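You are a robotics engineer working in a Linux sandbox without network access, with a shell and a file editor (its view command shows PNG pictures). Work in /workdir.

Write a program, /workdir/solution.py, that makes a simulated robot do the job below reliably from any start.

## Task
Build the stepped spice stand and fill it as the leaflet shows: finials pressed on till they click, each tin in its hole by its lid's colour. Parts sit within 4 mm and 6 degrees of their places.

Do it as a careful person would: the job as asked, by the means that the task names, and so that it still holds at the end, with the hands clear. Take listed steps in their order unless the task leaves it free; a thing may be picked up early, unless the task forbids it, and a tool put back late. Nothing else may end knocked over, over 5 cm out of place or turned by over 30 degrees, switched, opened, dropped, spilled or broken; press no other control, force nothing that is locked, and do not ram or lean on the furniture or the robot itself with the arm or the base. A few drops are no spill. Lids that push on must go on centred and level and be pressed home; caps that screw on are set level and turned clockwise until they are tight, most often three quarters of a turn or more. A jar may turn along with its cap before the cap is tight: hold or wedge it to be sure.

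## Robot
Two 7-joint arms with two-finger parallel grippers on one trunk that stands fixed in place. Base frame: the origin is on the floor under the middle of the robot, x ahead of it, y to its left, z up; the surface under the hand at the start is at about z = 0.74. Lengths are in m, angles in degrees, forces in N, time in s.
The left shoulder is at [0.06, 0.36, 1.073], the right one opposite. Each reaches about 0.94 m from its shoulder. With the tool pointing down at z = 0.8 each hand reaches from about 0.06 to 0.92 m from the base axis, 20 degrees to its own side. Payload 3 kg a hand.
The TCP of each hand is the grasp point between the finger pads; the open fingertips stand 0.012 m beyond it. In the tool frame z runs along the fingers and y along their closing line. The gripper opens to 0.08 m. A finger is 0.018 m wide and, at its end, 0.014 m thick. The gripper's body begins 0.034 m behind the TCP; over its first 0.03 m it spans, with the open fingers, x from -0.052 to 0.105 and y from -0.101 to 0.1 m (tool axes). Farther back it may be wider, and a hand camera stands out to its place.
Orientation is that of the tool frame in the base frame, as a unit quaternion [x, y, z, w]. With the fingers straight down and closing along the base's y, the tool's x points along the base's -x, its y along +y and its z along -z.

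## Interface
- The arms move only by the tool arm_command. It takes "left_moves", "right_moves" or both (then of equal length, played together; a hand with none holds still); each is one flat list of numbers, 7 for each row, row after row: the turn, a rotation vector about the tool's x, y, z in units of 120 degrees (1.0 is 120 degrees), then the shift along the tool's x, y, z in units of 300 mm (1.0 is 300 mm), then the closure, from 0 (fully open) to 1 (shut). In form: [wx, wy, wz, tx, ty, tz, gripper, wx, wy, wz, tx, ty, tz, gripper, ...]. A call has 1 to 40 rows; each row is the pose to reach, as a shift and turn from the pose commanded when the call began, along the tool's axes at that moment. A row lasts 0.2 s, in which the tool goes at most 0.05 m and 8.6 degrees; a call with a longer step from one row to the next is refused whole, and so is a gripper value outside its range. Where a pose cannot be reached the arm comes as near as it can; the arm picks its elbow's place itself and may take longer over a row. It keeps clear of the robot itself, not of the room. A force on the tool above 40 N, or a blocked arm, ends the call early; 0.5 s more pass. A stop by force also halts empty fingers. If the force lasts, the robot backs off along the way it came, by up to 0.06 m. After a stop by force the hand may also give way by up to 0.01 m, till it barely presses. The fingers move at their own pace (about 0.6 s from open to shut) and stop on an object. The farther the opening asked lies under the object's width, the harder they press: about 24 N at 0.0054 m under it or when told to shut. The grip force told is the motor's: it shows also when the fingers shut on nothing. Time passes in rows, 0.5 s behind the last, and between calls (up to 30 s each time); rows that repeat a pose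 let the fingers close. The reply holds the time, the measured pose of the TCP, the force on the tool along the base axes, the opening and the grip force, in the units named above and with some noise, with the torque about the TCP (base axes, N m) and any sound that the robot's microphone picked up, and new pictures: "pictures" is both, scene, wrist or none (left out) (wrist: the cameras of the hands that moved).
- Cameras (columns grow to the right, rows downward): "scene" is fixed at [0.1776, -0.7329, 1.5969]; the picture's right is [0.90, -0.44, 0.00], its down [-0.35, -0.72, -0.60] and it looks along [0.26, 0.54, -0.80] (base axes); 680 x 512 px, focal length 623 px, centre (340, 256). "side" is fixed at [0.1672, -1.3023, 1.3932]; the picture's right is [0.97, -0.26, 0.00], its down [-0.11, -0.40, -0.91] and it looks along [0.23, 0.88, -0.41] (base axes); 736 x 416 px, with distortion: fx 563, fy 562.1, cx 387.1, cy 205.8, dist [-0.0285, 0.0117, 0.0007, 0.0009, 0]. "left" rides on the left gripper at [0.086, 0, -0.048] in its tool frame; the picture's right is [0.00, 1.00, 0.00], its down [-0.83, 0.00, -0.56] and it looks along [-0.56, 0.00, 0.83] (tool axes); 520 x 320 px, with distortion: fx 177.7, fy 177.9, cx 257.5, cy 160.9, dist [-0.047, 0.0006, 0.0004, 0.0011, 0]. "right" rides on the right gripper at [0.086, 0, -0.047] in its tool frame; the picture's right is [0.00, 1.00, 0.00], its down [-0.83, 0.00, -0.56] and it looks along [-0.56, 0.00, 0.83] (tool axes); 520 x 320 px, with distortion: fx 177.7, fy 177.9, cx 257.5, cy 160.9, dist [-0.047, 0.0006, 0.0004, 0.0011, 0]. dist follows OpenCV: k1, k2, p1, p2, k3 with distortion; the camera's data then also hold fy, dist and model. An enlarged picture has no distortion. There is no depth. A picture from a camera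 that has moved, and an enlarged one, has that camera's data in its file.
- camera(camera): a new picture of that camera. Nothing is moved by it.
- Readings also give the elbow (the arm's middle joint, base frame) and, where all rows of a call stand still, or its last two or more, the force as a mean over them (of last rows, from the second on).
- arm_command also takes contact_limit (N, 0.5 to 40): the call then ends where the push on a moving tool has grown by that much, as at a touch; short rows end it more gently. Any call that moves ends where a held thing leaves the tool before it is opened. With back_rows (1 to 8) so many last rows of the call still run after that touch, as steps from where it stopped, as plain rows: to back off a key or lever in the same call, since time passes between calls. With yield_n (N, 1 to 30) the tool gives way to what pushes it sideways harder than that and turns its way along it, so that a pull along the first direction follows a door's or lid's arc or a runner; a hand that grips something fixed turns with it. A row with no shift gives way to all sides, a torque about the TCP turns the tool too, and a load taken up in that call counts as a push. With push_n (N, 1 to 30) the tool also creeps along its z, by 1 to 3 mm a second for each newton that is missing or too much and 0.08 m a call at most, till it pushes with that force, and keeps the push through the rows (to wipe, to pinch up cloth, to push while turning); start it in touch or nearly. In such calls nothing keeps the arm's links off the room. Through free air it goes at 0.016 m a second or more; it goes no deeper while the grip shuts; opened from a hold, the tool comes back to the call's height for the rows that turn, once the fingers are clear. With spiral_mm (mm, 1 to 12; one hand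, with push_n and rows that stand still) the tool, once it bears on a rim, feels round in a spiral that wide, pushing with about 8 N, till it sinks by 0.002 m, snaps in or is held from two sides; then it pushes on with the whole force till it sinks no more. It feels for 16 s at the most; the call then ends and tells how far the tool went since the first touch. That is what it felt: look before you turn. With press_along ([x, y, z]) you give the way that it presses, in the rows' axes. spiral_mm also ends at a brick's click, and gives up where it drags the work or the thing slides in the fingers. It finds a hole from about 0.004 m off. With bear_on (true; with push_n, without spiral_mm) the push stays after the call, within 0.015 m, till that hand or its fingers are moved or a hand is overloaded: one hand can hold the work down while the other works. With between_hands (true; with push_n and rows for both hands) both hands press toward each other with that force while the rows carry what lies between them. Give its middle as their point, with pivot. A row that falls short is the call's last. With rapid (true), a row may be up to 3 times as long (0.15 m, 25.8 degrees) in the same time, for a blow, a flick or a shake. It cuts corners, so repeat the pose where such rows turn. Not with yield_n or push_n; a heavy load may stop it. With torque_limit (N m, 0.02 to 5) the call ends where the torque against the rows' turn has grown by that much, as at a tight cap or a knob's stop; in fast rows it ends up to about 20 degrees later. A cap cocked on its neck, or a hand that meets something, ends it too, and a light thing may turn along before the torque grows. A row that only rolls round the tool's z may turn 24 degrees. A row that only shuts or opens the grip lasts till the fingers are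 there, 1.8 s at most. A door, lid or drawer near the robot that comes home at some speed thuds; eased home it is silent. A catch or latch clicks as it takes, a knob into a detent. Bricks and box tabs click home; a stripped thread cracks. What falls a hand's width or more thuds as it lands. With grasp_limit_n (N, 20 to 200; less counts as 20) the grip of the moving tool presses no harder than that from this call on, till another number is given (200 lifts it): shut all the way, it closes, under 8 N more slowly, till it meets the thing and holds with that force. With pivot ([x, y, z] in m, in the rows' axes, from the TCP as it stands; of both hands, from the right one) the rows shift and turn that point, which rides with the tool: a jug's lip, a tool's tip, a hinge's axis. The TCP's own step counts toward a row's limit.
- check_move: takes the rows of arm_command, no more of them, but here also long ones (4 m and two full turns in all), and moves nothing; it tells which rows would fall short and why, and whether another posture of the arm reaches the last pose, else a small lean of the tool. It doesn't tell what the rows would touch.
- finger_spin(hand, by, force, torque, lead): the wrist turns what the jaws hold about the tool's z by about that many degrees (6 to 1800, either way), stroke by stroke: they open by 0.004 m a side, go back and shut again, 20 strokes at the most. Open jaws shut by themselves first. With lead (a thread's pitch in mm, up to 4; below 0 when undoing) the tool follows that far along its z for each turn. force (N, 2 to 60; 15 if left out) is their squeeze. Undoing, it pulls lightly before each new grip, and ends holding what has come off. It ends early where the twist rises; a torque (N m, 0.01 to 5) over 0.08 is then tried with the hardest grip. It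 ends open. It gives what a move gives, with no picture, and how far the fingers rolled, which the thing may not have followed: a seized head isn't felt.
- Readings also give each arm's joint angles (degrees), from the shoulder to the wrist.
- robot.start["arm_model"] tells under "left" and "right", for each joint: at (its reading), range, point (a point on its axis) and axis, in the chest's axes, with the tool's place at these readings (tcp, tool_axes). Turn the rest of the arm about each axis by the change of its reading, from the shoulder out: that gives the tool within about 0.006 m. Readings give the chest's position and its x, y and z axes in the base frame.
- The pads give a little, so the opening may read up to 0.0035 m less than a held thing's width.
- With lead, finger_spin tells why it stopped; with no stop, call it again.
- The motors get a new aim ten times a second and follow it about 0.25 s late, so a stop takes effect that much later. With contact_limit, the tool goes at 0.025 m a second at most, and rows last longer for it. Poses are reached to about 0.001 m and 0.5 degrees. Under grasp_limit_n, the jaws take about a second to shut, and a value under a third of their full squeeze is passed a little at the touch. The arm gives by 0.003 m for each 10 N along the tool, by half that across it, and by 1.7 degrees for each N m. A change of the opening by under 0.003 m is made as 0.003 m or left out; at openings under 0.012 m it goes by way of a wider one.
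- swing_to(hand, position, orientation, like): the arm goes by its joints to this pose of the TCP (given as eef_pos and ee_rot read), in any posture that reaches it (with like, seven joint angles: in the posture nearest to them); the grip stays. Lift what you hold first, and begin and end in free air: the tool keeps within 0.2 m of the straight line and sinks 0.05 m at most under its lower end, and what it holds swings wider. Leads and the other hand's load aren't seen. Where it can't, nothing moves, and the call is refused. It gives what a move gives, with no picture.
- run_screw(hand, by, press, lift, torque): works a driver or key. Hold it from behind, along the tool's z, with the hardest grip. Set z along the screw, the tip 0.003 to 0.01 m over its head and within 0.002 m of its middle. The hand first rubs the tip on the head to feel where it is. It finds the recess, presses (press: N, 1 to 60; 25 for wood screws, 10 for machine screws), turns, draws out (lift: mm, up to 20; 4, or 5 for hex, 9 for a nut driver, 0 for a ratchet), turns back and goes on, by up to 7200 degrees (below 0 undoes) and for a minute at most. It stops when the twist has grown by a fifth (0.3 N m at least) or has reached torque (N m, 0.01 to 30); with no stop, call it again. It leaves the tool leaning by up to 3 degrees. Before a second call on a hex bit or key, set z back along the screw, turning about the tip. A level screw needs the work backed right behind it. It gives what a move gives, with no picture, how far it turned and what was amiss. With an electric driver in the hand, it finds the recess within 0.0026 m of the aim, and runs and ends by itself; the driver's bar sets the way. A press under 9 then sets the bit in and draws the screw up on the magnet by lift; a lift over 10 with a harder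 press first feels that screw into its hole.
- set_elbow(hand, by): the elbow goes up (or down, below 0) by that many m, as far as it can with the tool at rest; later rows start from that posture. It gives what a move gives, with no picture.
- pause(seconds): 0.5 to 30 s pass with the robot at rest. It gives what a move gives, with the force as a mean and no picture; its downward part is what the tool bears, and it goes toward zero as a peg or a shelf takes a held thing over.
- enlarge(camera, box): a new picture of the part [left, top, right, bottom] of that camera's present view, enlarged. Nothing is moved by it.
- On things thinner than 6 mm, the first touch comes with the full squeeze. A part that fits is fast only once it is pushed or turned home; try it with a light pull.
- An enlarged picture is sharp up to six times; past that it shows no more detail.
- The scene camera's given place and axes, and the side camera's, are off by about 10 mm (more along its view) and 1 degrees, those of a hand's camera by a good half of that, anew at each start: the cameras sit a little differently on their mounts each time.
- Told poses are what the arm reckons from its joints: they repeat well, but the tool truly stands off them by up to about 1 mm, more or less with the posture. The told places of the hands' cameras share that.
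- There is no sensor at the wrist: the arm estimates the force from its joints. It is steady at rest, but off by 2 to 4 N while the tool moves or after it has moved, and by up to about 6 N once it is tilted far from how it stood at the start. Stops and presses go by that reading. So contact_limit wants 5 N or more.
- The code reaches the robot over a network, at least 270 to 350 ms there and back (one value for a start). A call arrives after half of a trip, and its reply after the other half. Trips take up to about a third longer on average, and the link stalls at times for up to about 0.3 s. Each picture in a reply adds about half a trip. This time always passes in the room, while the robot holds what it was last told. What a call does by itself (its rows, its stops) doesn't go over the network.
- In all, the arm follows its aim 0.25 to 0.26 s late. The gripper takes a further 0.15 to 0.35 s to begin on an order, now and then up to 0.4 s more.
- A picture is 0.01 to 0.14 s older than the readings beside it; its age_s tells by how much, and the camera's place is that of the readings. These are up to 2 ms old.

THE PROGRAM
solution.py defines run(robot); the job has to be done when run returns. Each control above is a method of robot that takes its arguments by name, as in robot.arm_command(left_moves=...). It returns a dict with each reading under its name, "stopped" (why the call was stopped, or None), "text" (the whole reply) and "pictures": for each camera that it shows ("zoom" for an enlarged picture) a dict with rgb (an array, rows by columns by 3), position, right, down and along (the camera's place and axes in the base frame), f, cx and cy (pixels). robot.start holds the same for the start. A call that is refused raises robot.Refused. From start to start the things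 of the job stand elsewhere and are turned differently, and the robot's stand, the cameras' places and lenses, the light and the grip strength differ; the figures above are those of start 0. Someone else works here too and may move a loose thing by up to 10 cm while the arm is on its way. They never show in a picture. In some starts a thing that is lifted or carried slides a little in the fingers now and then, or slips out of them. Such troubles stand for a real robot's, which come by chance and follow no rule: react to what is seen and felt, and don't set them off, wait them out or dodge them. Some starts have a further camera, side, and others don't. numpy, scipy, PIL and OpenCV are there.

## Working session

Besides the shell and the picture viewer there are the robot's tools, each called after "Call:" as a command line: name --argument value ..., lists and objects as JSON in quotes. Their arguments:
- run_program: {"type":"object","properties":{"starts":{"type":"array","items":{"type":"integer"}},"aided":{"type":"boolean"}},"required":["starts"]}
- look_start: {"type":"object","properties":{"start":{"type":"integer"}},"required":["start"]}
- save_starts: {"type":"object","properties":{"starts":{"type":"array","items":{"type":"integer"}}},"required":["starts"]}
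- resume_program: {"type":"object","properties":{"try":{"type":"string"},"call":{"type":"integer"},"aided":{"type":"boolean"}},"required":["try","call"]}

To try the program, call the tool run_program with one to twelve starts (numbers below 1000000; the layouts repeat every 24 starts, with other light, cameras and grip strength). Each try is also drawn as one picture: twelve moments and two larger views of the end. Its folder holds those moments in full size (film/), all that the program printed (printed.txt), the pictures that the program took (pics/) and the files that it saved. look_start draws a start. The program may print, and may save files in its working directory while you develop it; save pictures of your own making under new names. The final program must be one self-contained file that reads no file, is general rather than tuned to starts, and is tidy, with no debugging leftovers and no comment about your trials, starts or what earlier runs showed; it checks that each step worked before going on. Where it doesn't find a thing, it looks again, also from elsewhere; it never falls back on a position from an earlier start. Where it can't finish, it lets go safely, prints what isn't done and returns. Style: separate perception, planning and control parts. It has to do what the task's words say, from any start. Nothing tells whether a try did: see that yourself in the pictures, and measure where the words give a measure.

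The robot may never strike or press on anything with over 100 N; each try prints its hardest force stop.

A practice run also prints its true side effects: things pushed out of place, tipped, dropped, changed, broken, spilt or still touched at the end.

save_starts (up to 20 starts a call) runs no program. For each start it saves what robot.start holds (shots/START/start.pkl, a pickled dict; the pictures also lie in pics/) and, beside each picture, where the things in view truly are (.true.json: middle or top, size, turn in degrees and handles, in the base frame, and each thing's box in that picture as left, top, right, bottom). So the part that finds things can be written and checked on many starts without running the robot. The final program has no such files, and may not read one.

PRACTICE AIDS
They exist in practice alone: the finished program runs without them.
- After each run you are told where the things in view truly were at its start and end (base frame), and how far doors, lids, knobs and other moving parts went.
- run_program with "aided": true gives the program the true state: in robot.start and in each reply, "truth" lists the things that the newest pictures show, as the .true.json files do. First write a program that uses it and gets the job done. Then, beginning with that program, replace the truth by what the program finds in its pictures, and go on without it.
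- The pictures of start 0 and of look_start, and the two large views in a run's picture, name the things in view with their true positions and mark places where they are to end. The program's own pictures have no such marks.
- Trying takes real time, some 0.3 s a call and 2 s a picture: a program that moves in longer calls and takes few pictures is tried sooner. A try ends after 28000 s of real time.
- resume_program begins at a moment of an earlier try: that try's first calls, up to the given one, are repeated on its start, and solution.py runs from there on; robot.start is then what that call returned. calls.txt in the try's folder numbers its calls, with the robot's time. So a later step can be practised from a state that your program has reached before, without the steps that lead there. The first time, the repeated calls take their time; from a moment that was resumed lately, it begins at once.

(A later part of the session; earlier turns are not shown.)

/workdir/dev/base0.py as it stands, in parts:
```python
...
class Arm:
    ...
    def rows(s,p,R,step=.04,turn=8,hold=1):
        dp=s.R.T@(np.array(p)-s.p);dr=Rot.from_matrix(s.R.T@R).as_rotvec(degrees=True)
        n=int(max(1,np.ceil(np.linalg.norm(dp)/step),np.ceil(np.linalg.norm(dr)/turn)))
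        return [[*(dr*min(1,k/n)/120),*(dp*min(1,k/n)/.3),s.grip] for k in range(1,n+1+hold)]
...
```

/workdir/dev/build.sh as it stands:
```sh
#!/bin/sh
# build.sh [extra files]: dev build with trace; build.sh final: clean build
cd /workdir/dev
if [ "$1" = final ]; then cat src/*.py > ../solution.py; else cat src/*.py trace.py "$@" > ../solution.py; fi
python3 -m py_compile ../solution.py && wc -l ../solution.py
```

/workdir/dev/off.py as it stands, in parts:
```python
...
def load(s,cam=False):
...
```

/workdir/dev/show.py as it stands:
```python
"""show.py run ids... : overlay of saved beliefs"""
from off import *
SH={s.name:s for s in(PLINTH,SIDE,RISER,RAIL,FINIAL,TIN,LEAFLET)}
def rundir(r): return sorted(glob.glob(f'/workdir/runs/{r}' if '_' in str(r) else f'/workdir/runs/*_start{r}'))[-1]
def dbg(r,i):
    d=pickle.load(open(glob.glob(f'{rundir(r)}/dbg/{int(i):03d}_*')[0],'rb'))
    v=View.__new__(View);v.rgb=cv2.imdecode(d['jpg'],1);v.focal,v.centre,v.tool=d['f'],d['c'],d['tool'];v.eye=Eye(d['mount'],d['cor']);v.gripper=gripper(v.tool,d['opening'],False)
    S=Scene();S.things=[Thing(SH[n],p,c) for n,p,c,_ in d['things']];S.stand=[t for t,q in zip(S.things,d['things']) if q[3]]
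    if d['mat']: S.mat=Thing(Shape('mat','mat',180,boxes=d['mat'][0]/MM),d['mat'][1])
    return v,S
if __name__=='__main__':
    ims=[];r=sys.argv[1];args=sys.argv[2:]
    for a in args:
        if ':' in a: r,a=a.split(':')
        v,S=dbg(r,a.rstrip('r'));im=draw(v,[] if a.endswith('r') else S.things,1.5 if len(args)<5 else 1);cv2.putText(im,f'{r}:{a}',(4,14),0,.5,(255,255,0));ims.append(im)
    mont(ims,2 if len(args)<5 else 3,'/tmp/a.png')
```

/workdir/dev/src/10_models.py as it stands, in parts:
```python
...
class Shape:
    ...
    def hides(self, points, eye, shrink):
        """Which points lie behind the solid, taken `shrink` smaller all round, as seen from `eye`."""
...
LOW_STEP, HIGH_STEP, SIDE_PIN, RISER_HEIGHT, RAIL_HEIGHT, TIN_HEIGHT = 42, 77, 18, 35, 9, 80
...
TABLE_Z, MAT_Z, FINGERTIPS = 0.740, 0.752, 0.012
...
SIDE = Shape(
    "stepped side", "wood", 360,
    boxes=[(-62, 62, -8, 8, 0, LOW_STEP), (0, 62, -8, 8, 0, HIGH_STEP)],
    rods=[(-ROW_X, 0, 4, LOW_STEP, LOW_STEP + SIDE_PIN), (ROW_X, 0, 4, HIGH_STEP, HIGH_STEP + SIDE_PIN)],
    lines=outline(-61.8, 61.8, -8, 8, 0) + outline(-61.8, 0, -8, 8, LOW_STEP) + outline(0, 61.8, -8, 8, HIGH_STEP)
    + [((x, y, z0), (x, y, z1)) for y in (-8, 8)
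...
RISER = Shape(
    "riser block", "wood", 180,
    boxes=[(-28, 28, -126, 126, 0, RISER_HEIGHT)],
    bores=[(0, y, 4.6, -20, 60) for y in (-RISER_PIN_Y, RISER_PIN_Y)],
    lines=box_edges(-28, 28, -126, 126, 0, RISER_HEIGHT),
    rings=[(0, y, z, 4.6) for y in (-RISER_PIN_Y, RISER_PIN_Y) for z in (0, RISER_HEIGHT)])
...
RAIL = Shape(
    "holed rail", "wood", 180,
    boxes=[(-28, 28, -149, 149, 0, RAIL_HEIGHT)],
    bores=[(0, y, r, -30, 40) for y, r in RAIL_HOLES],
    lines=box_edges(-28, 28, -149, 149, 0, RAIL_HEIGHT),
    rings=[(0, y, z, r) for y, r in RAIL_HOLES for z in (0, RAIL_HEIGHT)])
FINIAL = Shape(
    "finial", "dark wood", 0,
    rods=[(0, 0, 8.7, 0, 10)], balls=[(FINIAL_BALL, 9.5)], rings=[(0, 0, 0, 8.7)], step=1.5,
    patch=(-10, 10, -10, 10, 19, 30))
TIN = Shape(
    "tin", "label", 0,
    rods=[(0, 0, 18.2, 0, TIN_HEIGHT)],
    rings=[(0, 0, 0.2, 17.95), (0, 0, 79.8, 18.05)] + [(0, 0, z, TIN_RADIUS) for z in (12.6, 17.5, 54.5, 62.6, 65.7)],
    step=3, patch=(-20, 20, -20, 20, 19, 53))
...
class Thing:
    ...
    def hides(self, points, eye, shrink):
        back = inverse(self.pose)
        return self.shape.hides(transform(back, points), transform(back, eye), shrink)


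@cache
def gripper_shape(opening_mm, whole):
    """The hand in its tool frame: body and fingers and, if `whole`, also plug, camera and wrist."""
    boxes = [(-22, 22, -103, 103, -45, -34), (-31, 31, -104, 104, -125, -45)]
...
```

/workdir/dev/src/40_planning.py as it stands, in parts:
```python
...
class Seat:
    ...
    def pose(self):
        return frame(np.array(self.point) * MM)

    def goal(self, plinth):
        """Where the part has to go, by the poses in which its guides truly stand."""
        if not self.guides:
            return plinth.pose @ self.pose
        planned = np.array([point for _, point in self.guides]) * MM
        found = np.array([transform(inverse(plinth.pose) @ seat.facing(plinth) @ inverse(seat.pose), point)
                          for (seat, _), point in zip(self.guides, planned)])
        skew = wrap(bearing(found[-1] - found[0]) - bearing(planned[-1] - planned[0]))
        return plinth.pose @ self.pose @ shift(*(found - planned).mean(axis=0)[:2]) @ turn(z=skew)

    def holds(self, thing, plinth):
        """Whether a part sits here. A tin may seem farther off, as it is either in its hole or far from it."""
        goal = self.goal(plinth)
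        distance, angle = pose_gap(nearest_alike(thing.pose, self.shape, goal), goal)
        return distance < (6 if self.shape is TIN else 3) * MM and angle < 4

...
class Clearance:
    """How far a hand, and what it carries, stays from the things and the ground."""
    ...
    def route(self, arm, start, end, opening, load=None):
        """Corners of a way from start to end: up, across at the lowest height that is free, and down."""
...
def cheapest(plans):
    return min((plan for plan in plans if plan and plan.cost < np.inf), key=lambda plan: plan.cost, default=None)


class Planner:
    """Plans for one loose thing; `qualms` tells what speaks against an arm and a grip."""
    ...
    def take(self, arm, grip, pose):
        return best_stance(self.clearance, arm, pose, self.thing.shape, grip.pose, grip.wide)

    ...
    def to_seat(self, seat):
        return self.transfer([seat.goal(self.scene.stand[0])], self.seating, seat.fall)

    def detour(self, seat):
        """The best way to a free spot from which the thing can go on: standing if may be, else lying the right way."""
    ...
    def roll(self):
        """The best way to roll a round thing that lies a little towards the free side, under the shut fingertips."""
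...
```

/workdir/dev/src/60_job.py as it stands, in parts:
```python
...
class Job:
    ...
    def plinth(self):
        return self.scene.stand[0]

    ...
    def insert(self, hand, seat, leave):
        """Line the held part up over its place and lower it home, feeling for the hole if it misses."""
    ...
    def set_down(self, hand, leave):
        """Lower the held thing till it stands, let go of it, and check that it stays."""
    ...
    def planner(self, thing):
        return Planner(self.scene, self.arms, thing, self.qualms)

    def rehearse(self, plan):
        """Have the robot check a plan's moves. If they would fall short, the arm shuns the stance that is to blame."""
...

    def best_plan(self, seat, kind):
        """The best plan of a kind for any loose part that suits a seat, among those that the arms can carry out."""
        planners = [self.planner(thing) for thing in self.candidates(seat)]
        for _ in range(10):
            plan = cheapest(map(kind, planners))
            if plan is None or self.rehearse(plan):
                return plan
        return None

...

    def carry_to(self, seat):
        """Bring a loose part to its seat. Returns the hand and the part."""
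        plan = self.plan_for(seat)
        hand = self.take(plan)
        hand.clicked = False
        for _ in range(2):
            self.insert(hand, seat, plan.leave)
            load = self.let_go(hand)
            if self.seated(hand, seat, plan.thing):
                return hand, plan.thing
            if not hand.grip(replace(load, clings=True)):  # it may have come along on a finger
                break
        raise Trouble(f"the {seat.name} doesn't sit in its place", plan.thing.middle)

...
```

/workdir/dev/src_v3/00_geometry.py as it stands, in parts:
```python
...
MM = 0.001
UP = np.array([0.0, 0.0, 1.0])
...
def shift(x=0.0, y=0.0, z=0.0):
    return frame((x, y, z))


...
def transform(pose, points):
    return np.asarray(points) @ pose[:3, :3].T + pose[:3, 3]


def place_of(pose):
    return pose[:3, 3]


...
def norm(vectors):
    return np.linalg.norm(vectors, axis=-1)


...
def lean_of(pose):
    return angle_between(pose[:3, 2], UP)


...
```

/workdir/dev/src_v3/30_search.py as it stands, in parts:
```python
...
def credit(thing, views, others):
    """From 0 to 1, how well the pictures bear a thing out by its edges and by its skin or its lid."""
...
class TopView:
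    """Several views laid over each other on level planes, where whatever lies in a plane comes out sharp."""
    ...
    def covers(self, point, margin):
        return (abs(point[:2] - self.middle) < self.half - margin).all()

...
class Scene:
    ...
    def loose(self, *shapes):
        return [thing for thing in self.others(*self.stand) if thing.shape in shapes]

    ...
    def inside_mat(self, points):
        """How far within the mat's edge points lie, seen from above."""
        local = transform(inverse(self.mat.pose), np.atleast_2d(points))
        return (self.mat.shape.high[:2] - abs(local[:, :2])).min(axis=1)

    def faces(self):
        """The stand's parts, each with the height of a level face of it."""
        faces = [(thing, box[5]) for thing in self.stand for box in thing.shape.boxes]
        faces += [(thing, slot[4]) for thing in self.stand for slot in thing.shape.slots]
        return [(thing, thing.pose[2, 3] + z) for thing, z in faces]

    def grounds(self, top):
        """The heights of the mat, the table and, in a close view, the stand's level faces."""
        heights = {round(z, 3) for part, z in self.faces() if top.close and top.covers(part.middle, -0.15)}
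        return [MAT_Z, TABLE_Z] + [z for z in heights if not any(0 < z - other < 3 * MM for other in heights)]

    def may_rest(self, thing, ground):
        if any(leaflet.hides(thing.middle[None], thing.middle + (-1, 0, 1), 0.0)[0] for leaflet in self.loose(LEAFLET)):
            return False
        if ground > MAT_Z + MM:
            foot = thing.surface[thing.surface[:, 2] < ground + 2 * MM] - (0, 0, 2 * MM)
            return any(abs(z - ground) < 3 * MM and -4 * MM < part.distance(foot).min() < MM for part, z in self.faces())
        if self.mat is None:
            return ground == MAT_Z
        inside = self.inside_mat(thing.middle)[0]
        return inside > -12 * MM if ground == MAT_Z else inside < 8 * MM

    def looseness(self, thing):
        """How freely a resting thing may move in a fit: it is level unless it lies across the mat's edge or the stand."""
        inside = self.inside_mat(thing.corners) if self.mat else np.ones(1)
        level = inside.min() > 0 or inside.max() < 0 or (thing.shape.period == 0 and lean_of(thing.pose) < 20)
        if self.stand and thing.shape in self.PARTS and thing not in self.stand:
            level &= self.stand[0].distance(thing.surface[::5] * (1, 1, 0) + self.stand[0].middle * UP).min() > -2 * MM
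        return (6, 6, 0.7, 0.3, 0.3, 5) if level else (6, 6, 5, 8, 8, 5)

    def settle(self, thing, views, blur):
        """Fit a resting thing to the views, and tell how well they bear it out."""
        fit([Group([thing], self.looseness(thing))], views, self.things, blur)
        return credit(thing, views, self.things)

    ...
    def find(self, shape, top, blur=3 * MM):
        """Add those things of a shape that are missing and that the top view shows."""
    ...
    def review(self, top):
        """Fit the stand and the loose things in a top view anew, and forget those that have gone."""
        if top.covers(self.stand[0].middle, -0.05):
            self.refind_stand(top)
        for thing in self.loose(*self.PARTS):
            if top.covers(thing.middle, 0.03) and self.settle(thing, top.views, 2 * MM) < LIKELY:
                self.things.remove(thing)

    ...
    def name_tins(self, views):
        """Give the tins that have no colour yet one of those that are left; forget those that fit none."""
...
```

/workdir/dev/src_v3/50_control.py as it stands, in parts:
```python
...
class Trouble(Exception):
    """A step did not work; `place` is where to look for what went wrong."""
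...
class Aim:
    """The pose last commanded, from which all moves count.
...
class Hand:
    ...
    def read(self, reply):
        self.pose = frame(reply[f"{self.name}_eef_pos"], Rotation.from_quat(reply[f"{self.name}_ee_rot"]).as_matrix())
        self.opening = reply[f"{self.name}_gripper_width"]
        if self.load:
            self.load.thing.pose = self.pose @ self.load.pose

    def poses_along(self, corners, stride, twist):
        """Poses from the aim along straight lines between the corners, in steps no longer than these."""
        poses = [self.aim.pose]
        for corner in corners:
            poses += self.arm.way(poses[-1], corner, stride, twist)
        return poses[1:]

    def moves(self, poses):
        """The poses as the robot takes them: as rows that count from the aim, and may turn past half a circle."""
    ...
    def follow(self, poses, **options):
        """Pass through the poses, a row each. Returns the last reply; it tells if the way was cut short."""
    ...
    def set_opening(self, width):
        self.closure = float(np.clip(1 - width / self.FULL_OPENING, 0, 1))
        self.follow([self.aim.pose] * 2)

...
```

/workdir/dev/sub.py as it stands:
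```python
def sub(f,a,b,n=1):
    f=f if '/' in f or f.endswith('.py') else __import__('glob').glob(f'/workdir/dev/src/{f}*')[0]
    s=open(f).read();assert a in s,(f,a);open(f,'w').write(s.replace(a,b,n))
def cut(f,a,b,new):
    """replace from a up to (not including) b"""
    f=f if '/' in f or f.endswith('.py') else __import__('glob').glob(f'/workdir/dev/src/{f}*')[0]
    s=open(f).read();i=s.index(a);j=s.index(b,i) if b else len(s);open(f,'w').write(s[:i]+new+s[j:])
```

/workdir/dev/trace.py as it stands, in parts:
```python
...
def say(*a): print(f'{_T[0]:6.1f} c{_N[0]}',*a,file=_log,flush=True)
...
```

```bash
cd /workdir/dev; W=330 ./tr 033_start54 "710.4 c379 TOOK" 42 | grep -v sight | sed 's/hardest press.*//'; echo; W=400 ./tr 033_start55 "245.5 c134 sight" 12
```

```text
 710.4 c379 TOOK purple tin moved [-1.13 0.6 -1.4 -0.1 -0.22 -0.28] cr 0.8 [0.34 0.37 4.37] #113
 715.1 c380 arm r 19 [242.9 210.3 -85.3] -> [319.5 -256.6 912.4] F [-0.6, 0.5, -1.2] w 0.0353 21.4 q [61, -45, -54, 174, -49, 48, 11]
 717.6 c382 arm r 3 [-1. -0.6 19.7] -> [320.6 -256.3 893.3] F [-1.2, 0.7, -0.5] w 0.0353 22.4 q [66, -43, -61, 174, -56, 45, 15]
 720.9 c384 arm r 20 [0.2 0.2 47.1] {'contact_limit': 7} -> [321.2 -255.6 879.7] F [-1.1, 1.0, -1.0] w 0.0353 21.6 q [67, -38, -63, 174, -57, 40, 15] right hand out of reach, approached as far as the arm can: row 8 (row 8: the arm would meet the robot's body; short by 0.005 m and 0.0 degrees)
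 722.0 c385 arm r 4 [0. 0. 0.] {'push_n': 8} -> [321.3 -255.6 878.6] F [-0.6, 0.3, -0.3] w 0.0353 21.9 q [67, -37, -64, 174, -57, 40, 15] right hand out of reach, approached as far as the arm can: row 1 (row 1: the arm would meet the robot's body; short by 0.0 m and 0.0 degrees)
 723.9 c386 arm r 3 [0. 0. 0.] {'push_n': 9, 'spiral_mm': 3} -> [321.4 -255.8 873.7] F [0.2, -0.2, -0.4] w 0.0353 21.9 q [68, -36, -65, 174, -58, 38, 15] right hand out of reach, approached as far as the arm can: row 1, 2, 3 (row 1: the arm would meet the robot's body; short by 0.0 m and 0.0 degrees) stops so far: 1 stopped in r
 723.9 c386 FELT purple tin [-0.12 0.06 31.19 -0.02 0.26 0.] -> [-0.03 -0.02 25.19 0.08 0.31 0.]
 725.8 c387 arm r 13 [0.5 0. 30.2] {'contact_limit': 10} -> [321.3 -256. 866.4] F [-0.7, 0.9, -0.3] w 0.0353 21.6 q [68, -32, -65, 174, -57, 34, 15] right hand out of reach, approached as far as the arm can: row 5 (row 5: the arm would meet the robot's body; short by 0.004 m and 0.0 degrees) stops so far: 1
 727.6 c388 arm r 5 [-0.8 -0. -46.1] -> [321.5 -256. 912.] F [-1.3, 0.3, -1.0] w 0.0353 21.3 q [63, -46, -57, 173, -52, 49, 13] stops so far: 1
 730.1 c390 arm r 3 [1. 0.4 19.1] -> [320.4 -255.9 892.7] F [-0.7, 1.6, 0.1] w 0.0353 21.8 q [66, -43, -62, 174, -57, 45, 15] stops so far: 1
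 733.1 c392 arm r 20 [0.3 0.2 47.] {'contact_limit': 7} -> [321. -255.1 884.3] F [0.3, 0.0, -0.3] w 0.0353 21.9 q [67, -40, -63, 174, -58, 42, 16] right hand out of reach, approached as far as the arm can: row 6 (row 6: the arm would meet the robot's body; short by 0.004 m and 0.0 degrees) stops so far: 1
 734.1 c393 arm r 4 [0. 0. 0.] {'push_n': 8} -> [321. -255.1 884.3] F [0.4, -0.2, -0.3] w 0.0353 21.4 q [67, -40, -63, 174, -58, 42, 16] right hand out of reach, approached as far as the arm can: row 1 (row 1: the arm would meet the robot's body; short by 0.0 m and 0.0 degrees) stops so far: 1
 737.5 c394 arm r 3 [0. 0. 0.] {'push_n': 9, 'spiral_mm': 3} -> [320.8 -255.3 874.4] F [0.3, 0.7, 0.7] w 0.0353 22.2 q [68, -36, -65, 174, -59, 39, 16] right hand out of reach, approached as far as the arm can: row 1, 2, 3 (row 1: the arm would meet the robot's body; short by 0.0 m and 0.0 degrees) stops so far: 2 stopped in row
 737.5 c394 FELT purple tin [0.68 0.3 35.9 -0.16 -0.21 0.] -> [0.33 0.2 26.01 -0.06 -0.17 0.]
 738.6 c395 arm r 13 [0.6 0.3 31.] {'contact_limit': 10} -> [320.8 -255.3 874.5] F [0.0, 0.7, 0.7] w 0.0353 21.7 q [68, -36, -65, 174, -59, 39, 16] stops so far: 3 stopped in row 2 (right hand): the arm was blocked (arm near the robot's body)
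 740.2 c396 arm r 4 [-0.8 -0.3 -37.9] -> [320.7 -255. 912.4] F [-0.2, 0.6, -1.8] w 0.0353 22.1 q [64, -47, -56, 174, -53, 50, 14] stops so far: 3
 742.8 c398 arm r 3 [0.9 -0.6 19.4] -> [321. -256.2 893.] F [-0.3, -0.3, -1.8] w 0.0353 21.8 q [66, -42, -61, 174, -57, 45, 15] stops so far: 3
 746.3 c400 arm r 20 [0.6 0.5 47.2] {'contact_limit': 7} -> [321.2 -255.6 879.4] F [-0.9, 0.6, 0.0] w 0.0353 22.3 q [67, -38, -64, 174, -57, 40, 15] right hand out of reach, approached as far as the arm can: row 8 (row 8: the arm would meet the robot's body; short by 0.004 m and 0.0 degrees) stops so far: 3
 747.3 c401 arm r 4 [0. 0. 0.] {'push_n': 8} -> [321.1 -255.7 878.3] F [0.1, 1.3, -0.3] w 0.0353 22.1 q [67, -37, -64, 174, -57, 40, 15] right hand out of reach, approached as far as the arm can: row 1 (row 1: the arm would meet the robot's body; short by 0.0 m and 0.0 degrees) stops so far: 3
 750.2 c402 arm r 3 [0. 0. 0.] {'push_n': 9, 'spiral_mm': 3} -> [321.6 -255.6 868.1] F [-0.1, 0.2, -1.2] w 0.0353 21.6 q [68, -33, -65, 174, -58, 35, 15] right hand out of reach, approached as far as the arm can: row 2, 3 (row 2: the arm would meet the robot's body; short by 0.0 m and 0.0 degrees) stops so far: 4 stopped in row 
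 750.2 c402 FELT purple tin [-0.02 0.22 31.04 -0.04 0.25 0.] -> [0.28 0.18 19.74 -0.04 0.25 0.]
 751.6 c403 arm r 10 [0.4 0.1 24.7] {'contact_limit': 10} -> [321.5 -255.1 865.9] F [-0.6, 1.7, -1.6] w 0.0353 21.5 q [68, -32, -65, 174, -57, 34, 15] stops so far: 5 stopped in row 3 (right hand): the arm was blocked (arm near the robot's body)
 753.5 c404 arm r 5 [-0.8 -0.1 -46.5] -> [321.6 -255.7 911.8] F [-1.2, 1.0, -1.0] w 0.0353 22.0 q [63, -46, -56, 173, -52, 49, 12] stops so far: 5
 753.5 c404 TROUBLE insert the purple tin doesn't go into its place
 755.5 c405 arm r 8 [57.1 -70. 62.3] -> [329.1 -344.8 916.7] F [-0.8, 0.7, -1.0] w 0.0353 22.3 q [49, -58, -63, 174, -60, 61, -16] right hand out of reach, approached as far as the arm can: row 5 (row 5: the arm would meet the robot's body; short by 0.007 m and 0.0 degrees) stops so far: 5
 756.5 c406 arm r 1 [-0.4 -0.1 -30.] -> [328.8 -344.5 946.7] F [-0.6, 1.1, -2.0] w 0.0353 21.6 q [48, -63, -57, 173, -54, 66, -18] stops so far: 5
 757.6 c407 arm r 1 [-0.5 0.3 -30.] -> [328.6 -344.8 976.5] F [-1.1, 0.1, -1.7] w 0.0353 22.1 q [48, -67, -52, 171, -49, 72, -18] stops so far: 5
 758.7 c408 arm r 1 [0. -0.1 -29.8] -> [328.6 -344.5 1006.1] F [1.3, 0.6, -1.1] w 0.0353 21.7 q [49, -69, -47, 168, -44, 77, -19] stops so far: 5
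 759.8 c409 arm r 1 [-0.7 0.1 -29.6] -> [328.6 -344.6 1035.6] F [-0.1, -0.2, -0.7] w 0.0353 21.8 q [50, -71, -44, 165, -41, 81, -19] stops so far: 5
 760.8 c410 arm r 1 [-0.3 -0.2 -29.5] -> [329.2 -345.4 1065.5] F [-0.3, 0.5, -1.8] w 0.0353 21.9 q [51, -71, -40, 161, -37, 85, -20] stops so far: 5
 763.2 c411 swi r 1 [0 0 0] {'hand': 'right', 'position': [0.45, -0.3, 1.14], 'like': [1.9, -2.2, -0.5, 128.9, 0.0, 53.3, 1.5], 'orientation': [0.0, 1.0, 0.0, 6.123233995736766e-17]} -> [450.3 -300. 1139.8] F [-1.4, 0.3, -0.9] w 0.0353 21.8 q [6, -30, 3, 138, 2, 72, 7] stops so far: 5
 763.2 c411 UNTANGLED [450.3 -300. 1139.8 0.36 -180. -0.36]
 763.2 c411 TROUBLE set_down the right arm fell short
 766.4 c412 arm r 11 [-19.3 -10.6 291.] -> [468.4 -311. 848.5] F [-0.5, 0.8, -0.7] w 0.0353 21.9 q [6, 4, 0, 155, -1, 21, -6] stops so far: 5
 769.4 c413 arm r 12 [-1.3 1.5 29.8] {'contact_limit': 7} -> [470.8 -309.6 829.2] F [-0.6, -1.1, 1.7] w 0.0353 22.3 q [6, 8, 0, 154, -1, 18, -6] stops so far: 5 stopped in row 11 (right hand): LIM
 771.1 c414 arm r 2 [0. 0. 0.] -> [470.3 -309.5 829.1] F [0.0, -0.4, -0.1] w 0.0425 0.1 q [6, 8, 1, 154, -1, 17, -6] stops so far: 5

 245.5 c134 sight front left finial slid [-2.07 -1.03 0.33 0.1 -1.61 0.] stand [0.16 0.17 -0.08 -0.02] goal [0.1 0.09 -0.09 -0.02] off [-1.21 0.75 33.56 1.23 1.08 -0.] cr 0.87 0.9 #53
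 247.6 c135 arm r 3 [2.3 1.1 19.7] -> [387.5 26.9 842.9] F [2.1, 2.2, -1.1] w 0.0177 41.9 q [13, 20, 35, 135, -26, 30, -69]
 247.6 c136 sight front left finial slid [1.11 -0.1 -0.92 0.05 0.31 0.01] stand [0.14 -0.04 0.12 -0.03] goal [0.03 -0.02 0.14 -0.03] off [0.5 -3.13 14.73 -0.07 -0.24 -0.] cr 0.87 0.91 #54
 250.1 c137 arm r 9 [-1.5 -0.1 19.7] {'contact_limit': 7} -> [387.2 27.7 837.1] F [1.6, 2.8, 0.0] w 0.0177 42.7 q [14, 21, 34, 135, -28, 30, -68] stopped in row 5 (right hand): LIM
 251.8 c138 arm r 4 [0. 0. 0.] {'push_n': 8} -> [387.4 28.6 836.8] F [0.1, 1.3, 7.9] w 0.0177 41.7 q [14, 22, 34, 135, -28, 30, -68]
 261.2 c139 arm r 3 [0. 0. 0.] {'push_n': 9, 'spiral_mm': 3} -> [382.7 29.7 829.7] F [0.2, 1.9, 1.9] w 0.0177 42.1 q [15, 22, 33, 135, -29, 29, -66] the right tool went since the first touch: [-0.0046, 0.0009, -0.0072] stopped in row 3 (right hand): it sank and bears again, or is held from two sides
 261.2 c139 FELT front left finial [0.2 -0.07 8.82 -0. -0.24 -0.] -> [-4.14 2.02 1.41 -0.35 -0.47 -0.]
 261.2 c139 INSERTED front left finial [-4.14 2.02 1.41 -0.35 -0.47 -0.]
 262.8 c140 arm r 2 [0. 0. 0.] -> [382.6 29.4 828.7] F [1.2, 2.2, 0.0] w 0.0248 0.1 q [15, 22, 33, 135, -29, 29, -66]
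 264.5 c141 arm r 4 [1.4 0. -43.2] -> [382.7 29.6 872.3] F [1.8, 2.1, -2.2] w 0.0248 0.1 q [11, 16, 38, 136, -21, 34, -71]
 264.5 c142 SEATED front left finial False [-1.49 -1.15 -0.14 -0.02 0.03 -0.] 0.05 #55 cpu 32
 266.8 c143 arm r 2 [0. 0. 0.] -> [382.6 29.7 872.2] F [1.7, 2.1, -2.2] w 0.0 32.5 q [11, 16, 38, 136, -21, 34, -71]
```

```bash
cd /workdir/dev; python3 show.py 033_start55 53 54 55 55r; cat e7.py
```

```text
# ---- experiment: let go of things on the way, then let the job recover ----
_st=int(os.getcwd().split('start')[-1].split('_')[0]);_rng=np.random.default_rng(_st)
_DROP=DROPS(_st,_rng)
_ins=Job.insert
def _dropping(s,hand,seat,leave):
    if seat.name in _DROP:
        lean=_DROP.pop(seat.name)
        end=shift(z=seat.entry+25*MM)@leave;C=Clearance(s.scene,hand.load.thing)
        way=[hand.pose]
        for c in C.route(hand.arm,hand.pose,end,hand.opening,hand.load): way+=hand.arm.way(way[-1],c,.03,8)
        k=int(_rng.uniform(.15,.85)*len(way))+1
        hand.follow(way[1:k+1])
        if lean: hand.travel([shift(z=.015)@hand.aim.pose@turn(x=lean*_rng.choice([-1,1]))])
        say('DROP',seat.name,hand.load.thing.middle*1e3,'over plinth',(hand.load.thing.middle-place_of(s.plinth.pose))*1e3)
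        hand.set_opening(min(.08,hand.load.width+.012));hand.follow([hand.aim.pose]*3);hand.set_opening(0.)
    return _ins(s,hand,seat,leave)
Job.insert=_dropping
def _build(s):
    s.survey()
    for seat in s.seats[:UPTO]:
        s.fill(seat)
        if seat.thing is None and seat.shape not in (FINIAL, TIN): return
Job.build=_build
```

View /tmp/a.png

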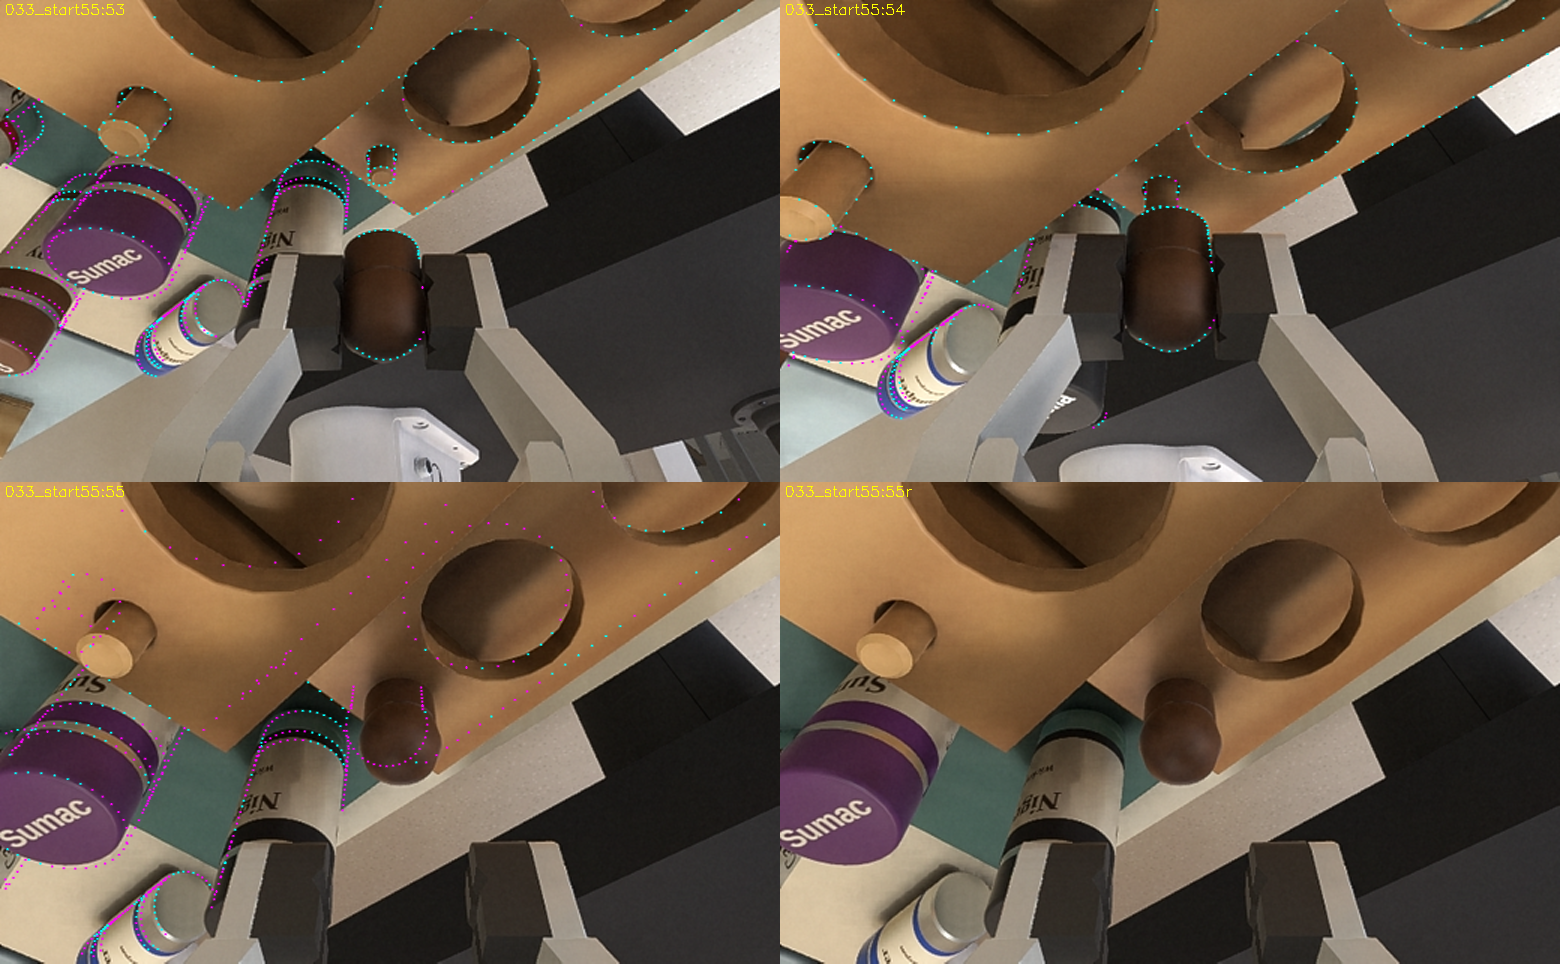

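```bash
cd /workdir/dev; python3 - <<'EOF'
from sub import *
sub('10','''        return self.shape.hides(transform(back, points), transform(back, eye), shrink)
''','''        return self.shape.hides(transform(back, points), transform(back, eye), shrink)

    def lies_over(self, other):
        """Whether some of this thing is in the other or above it."""
        return self is not other and other.hides(self.surface, other.middle - 100 * UP, 3 * MM).any()
''')
cut('30','''    def faces(self):''','''    def may_rest''','''    def faces(self):
        """The things that stand level, each with the height of a face on which another might have come to rest."""
        level = [thing for thing in self.things if lean_of(thing.pose) < 5]
        faces = [(thing, box[5]) for thing in level for box in thing.shape.boxes]
        faces += [(thing, slot[4]) for thing in level for slot in thing.shape.slots]
        faces += [(thing, TIN_HEIGHT * MM) for thing in level if thing.shape is TIN]
        return [(thing, thing.pose[2, 3] + z) for thing, z in faces]

    def grounds(self, top):
        """The heights of the mat, the table and, in a close view, the level faces of the things in it."""
        grounds = [MAT_Z, TABLE_Z]
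        for z in sorted(z for thing, z in self.faces() if top.close and top.covers(thing.middle, -thing.shape.radius)):
            if all(abs(z - other) > 3 * MM for other in grounds):
                grounds.append(z)
        return grounds

''')
cut('30','''    def looseness(self, thing):''','''    def settle''','''    def looseness(self, thing):
        """How freely a resting thing may move in a fit: it is level unless it lies across the mat's edge or another thing."""
        inside = self.inside_mat(thing.corners) if self.mat else np.ones(1)
        level = inside.min() > 0 or inside.max() < 0 or (thing.shape.period == 0 and lean_of(thing.pose) < 20)
        if thing.shape in self.PARTS and thing not in self.stand:
            near = [other for other in self.things if norm(other.middle - thing.middle) < other.shape.radius + thing.shape.radius]
            level &= not any(map(thing.lies_over, near))
        return (6, 6, 0.7, 0.3, 0.3, 5) if level else (6, 6, 5, 8, 8, 5)

''')
sub('40','''        if not self.guides:
            return plinth.pose @ self.pose
''','''        if not self.guides or any(seat.thing is None for seat, _ in self.guides):
            return plinth.pose @ self.pose
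''')
sub('40','''    def holds(self, thing, plinth):''','''    def suits(self, thing):
        return thing.shape is self.shape and thing.colour == self.colour

    def holds(self, thing, plinth):''')
cut('60','''    def best_plan(self, seat, kind):''','''    def carry_to''','''    def best_plan(self, things, kind):
        """The best plan of a kind for any of the things, among those that the arms can carry out."""
        planners = [self.planner(thing) for thing in things]
        for _ in range(10):
            plan = cheapest(map(kind, planners))
            if plan is None or self.rehearse(plan):
                return plan
        return None

    def candidates(self, seat):
        return list(filter(seat.suits, self.scene.loose(seat.shape)))

    def next_to_move(self, seat):
        """The parts that suit a seat or, before them, one that has fallen into it, onto them or onto the stand."""
        candidates, goal = self.candidates(seat), Thing(seat.shape, seat.goal(self.plinth))
        fallen = [thing for thing in self.scene.loose(*self.scene.PARTS)
                  if any(map(thing.lies_over, [goal, *candidates] + [self.plinth] * seat.suits(thing)))]
        return sorted(fallen, key=seat.suits)[:1] or candidates

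    def rearrange(self, things):
        """Make one of some like things easier to take: move it to a free spot or, failing that, roll it clear."""
        seat = next(seat for seat in self.seats if seat.suits(things[0]) and seat.thing is None)
        if plan := self.best_plan(things, lambda planner: planner.detour(seat)):
            self.set_down(self.take(plan), plan.leave)
        elif plan := self.best_plan(things, Planner.roll):
            self.roll(plan)
        else:
            raise Trouble(f"no way to take the {things[0].name}", things[0].middle)

    def plan_for(self, seat):
        """A transfer of a loose part straight to its seat; if there is none yet, things are rearranged first."""
        for _ in range(4):
            if things := self.next_to_move(seat):
                if seat.suits(things[0]) and (plan := self.best_plan(things, lambda planner: planner.to_seat(seat))):
                    return plan
                self.rearrange(things)
        raise Trouble(f"no way to bring the {seat.name} to its place", self.plinth.middle)

''')
EOF
cat > /tmp/t1.py <<'EOF'
import sys;sys.path.insert(0,'/workdir/dev')
from show import *
def insp(run,i,spot,drop=()):
    V=[dbg(run,k)[0] for k in range(i,i+3)];S=dbg(run,i)[1]
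    for t in list(S.things):
        if t.name in drop and t not in S.stand: S.things.remove(t)
    b=list(S.things);t0=time.time();top=TopView(V,spot,(0.19,0.22));S.review(top)
    for sh in S.KIT: S.find(sh,top)
    S.name_tins(V)
    print(run,i,np.round(S.grounds(top),3),'gone',[t.name for t in b if t not in S.things],[(t.name,t.middle,round(lean_of(t.pose)),round(credit(t,V,S.things),2)) for t in S.things if t not in b],round(time.time()-t0,1))
    return V,S
if __name__=='__main__':
    insp('033_start48',108,(.38,-.05));insp('033_start48',111,(.38,-.04));insp('033_start48',120,(.38,.22))
    V,S=insp('033_start29',22,(.46,.05),['purple tin'])
    print([(t.name,t.middle,t.lies_over(S.stand[0])) for t in S.loose(SIDE)])
EOF
python3 /tmp/t1.py
```

```text
033_start48 108 [0.752 0.74  0.759 0.771 0.801 0.806 0.81  0.836 0.845 0.851 0.885 0.932] gone [] [('purple tin', array([0.385, 0.034, 0.892]), 1, np.float64(0.78))] 1.7
033_start48 111 [0.752 0.74  0.759 0.771 0.801 0.806 0.81  0.836 0.845 0.851 0.885 0.932] gone [] [('purple tin', array([0.385, 0.034, 0.892]), 1, np.float64(0.77))] 1.7
033_start48 120 [0.752 0.74  0.76  0.772 0.801 0.807 0.811 0.836 0.846 0.851 0.887 0.932] gone [] [('purple tin', array([0.385, 0.033, 0.892]), 0, np.float64(0.85))] 0.5
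033_start29 22 [0.752 0.74  0.76  0.772 0.832] gone [] [('purple tin', array([0.483, 0.172, 0.771]), 90, np.float64(0.77))] 3.2
[('stepped side', array([ 0.442, -0.285,  0.799]), np.False_), ('stepped side', array([0.419, 0.087, 0.78 ]), np.True_)]
```

```bash
cd /workdir/dev; cat > e9.py <<'EOF'


# ---- experiment: let go of things while they are carried, then let the job recover ----
_st=int(os.getcwd().split('start')[-1].split('_')[0]);_rng=np.random.default_rng([_st,SALT])
_P={SIDE:.5,RISER:.5,RAIL:.5,FINIAL:.0,TIN:.25};_done=set();_ins=Job.insert
def _dropping(s,hand,seat,leave):
    if seat.name not in _done:
        _done.add(seat.name)
        if _rng.random()<_P[seat.shape]:
            end=shift(z=seat.entry+25*MM if seat.shape is not RISER else .09)@leave;C=Clearance(s.scene,hand.load.thing)
            way=hand.poses_along(C.route(hand.arm,hand.pose,end,hand.opening,hand.load),.035,8)
            k=int(_rng.uniform(.1,.9)*len(way));first=max(0,k-8)
            if first: hand.follow(way[:first])
            part=way[first:k+3];m=hand.moves(part);rows=np.reshape(m[hand.name+'_moves'],(-1,7));rows[k-first:,6]=max(0,1-(hand.load.width+.008)/.08)
            hand.read(hand.robot.arm_command(**{hand.name+'_moves':rows.ravel().tolist()}));hand.aim=Aim(hand.pose)
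            say('DROP',seat.name,k,len(way),'over plinth',(hand.load.thing.middle-place_of(s.plinth.pose))*1e3)
            hand.set_opening(0.)
    return _ins(s,hand,seat,leave)
Job.insert=_dropping
EOF
echo "SALT=1" > /tmp/salt.py; ./build.sh /tmp/salt.py e9.py
```

```text
1986 ../solution.py
```

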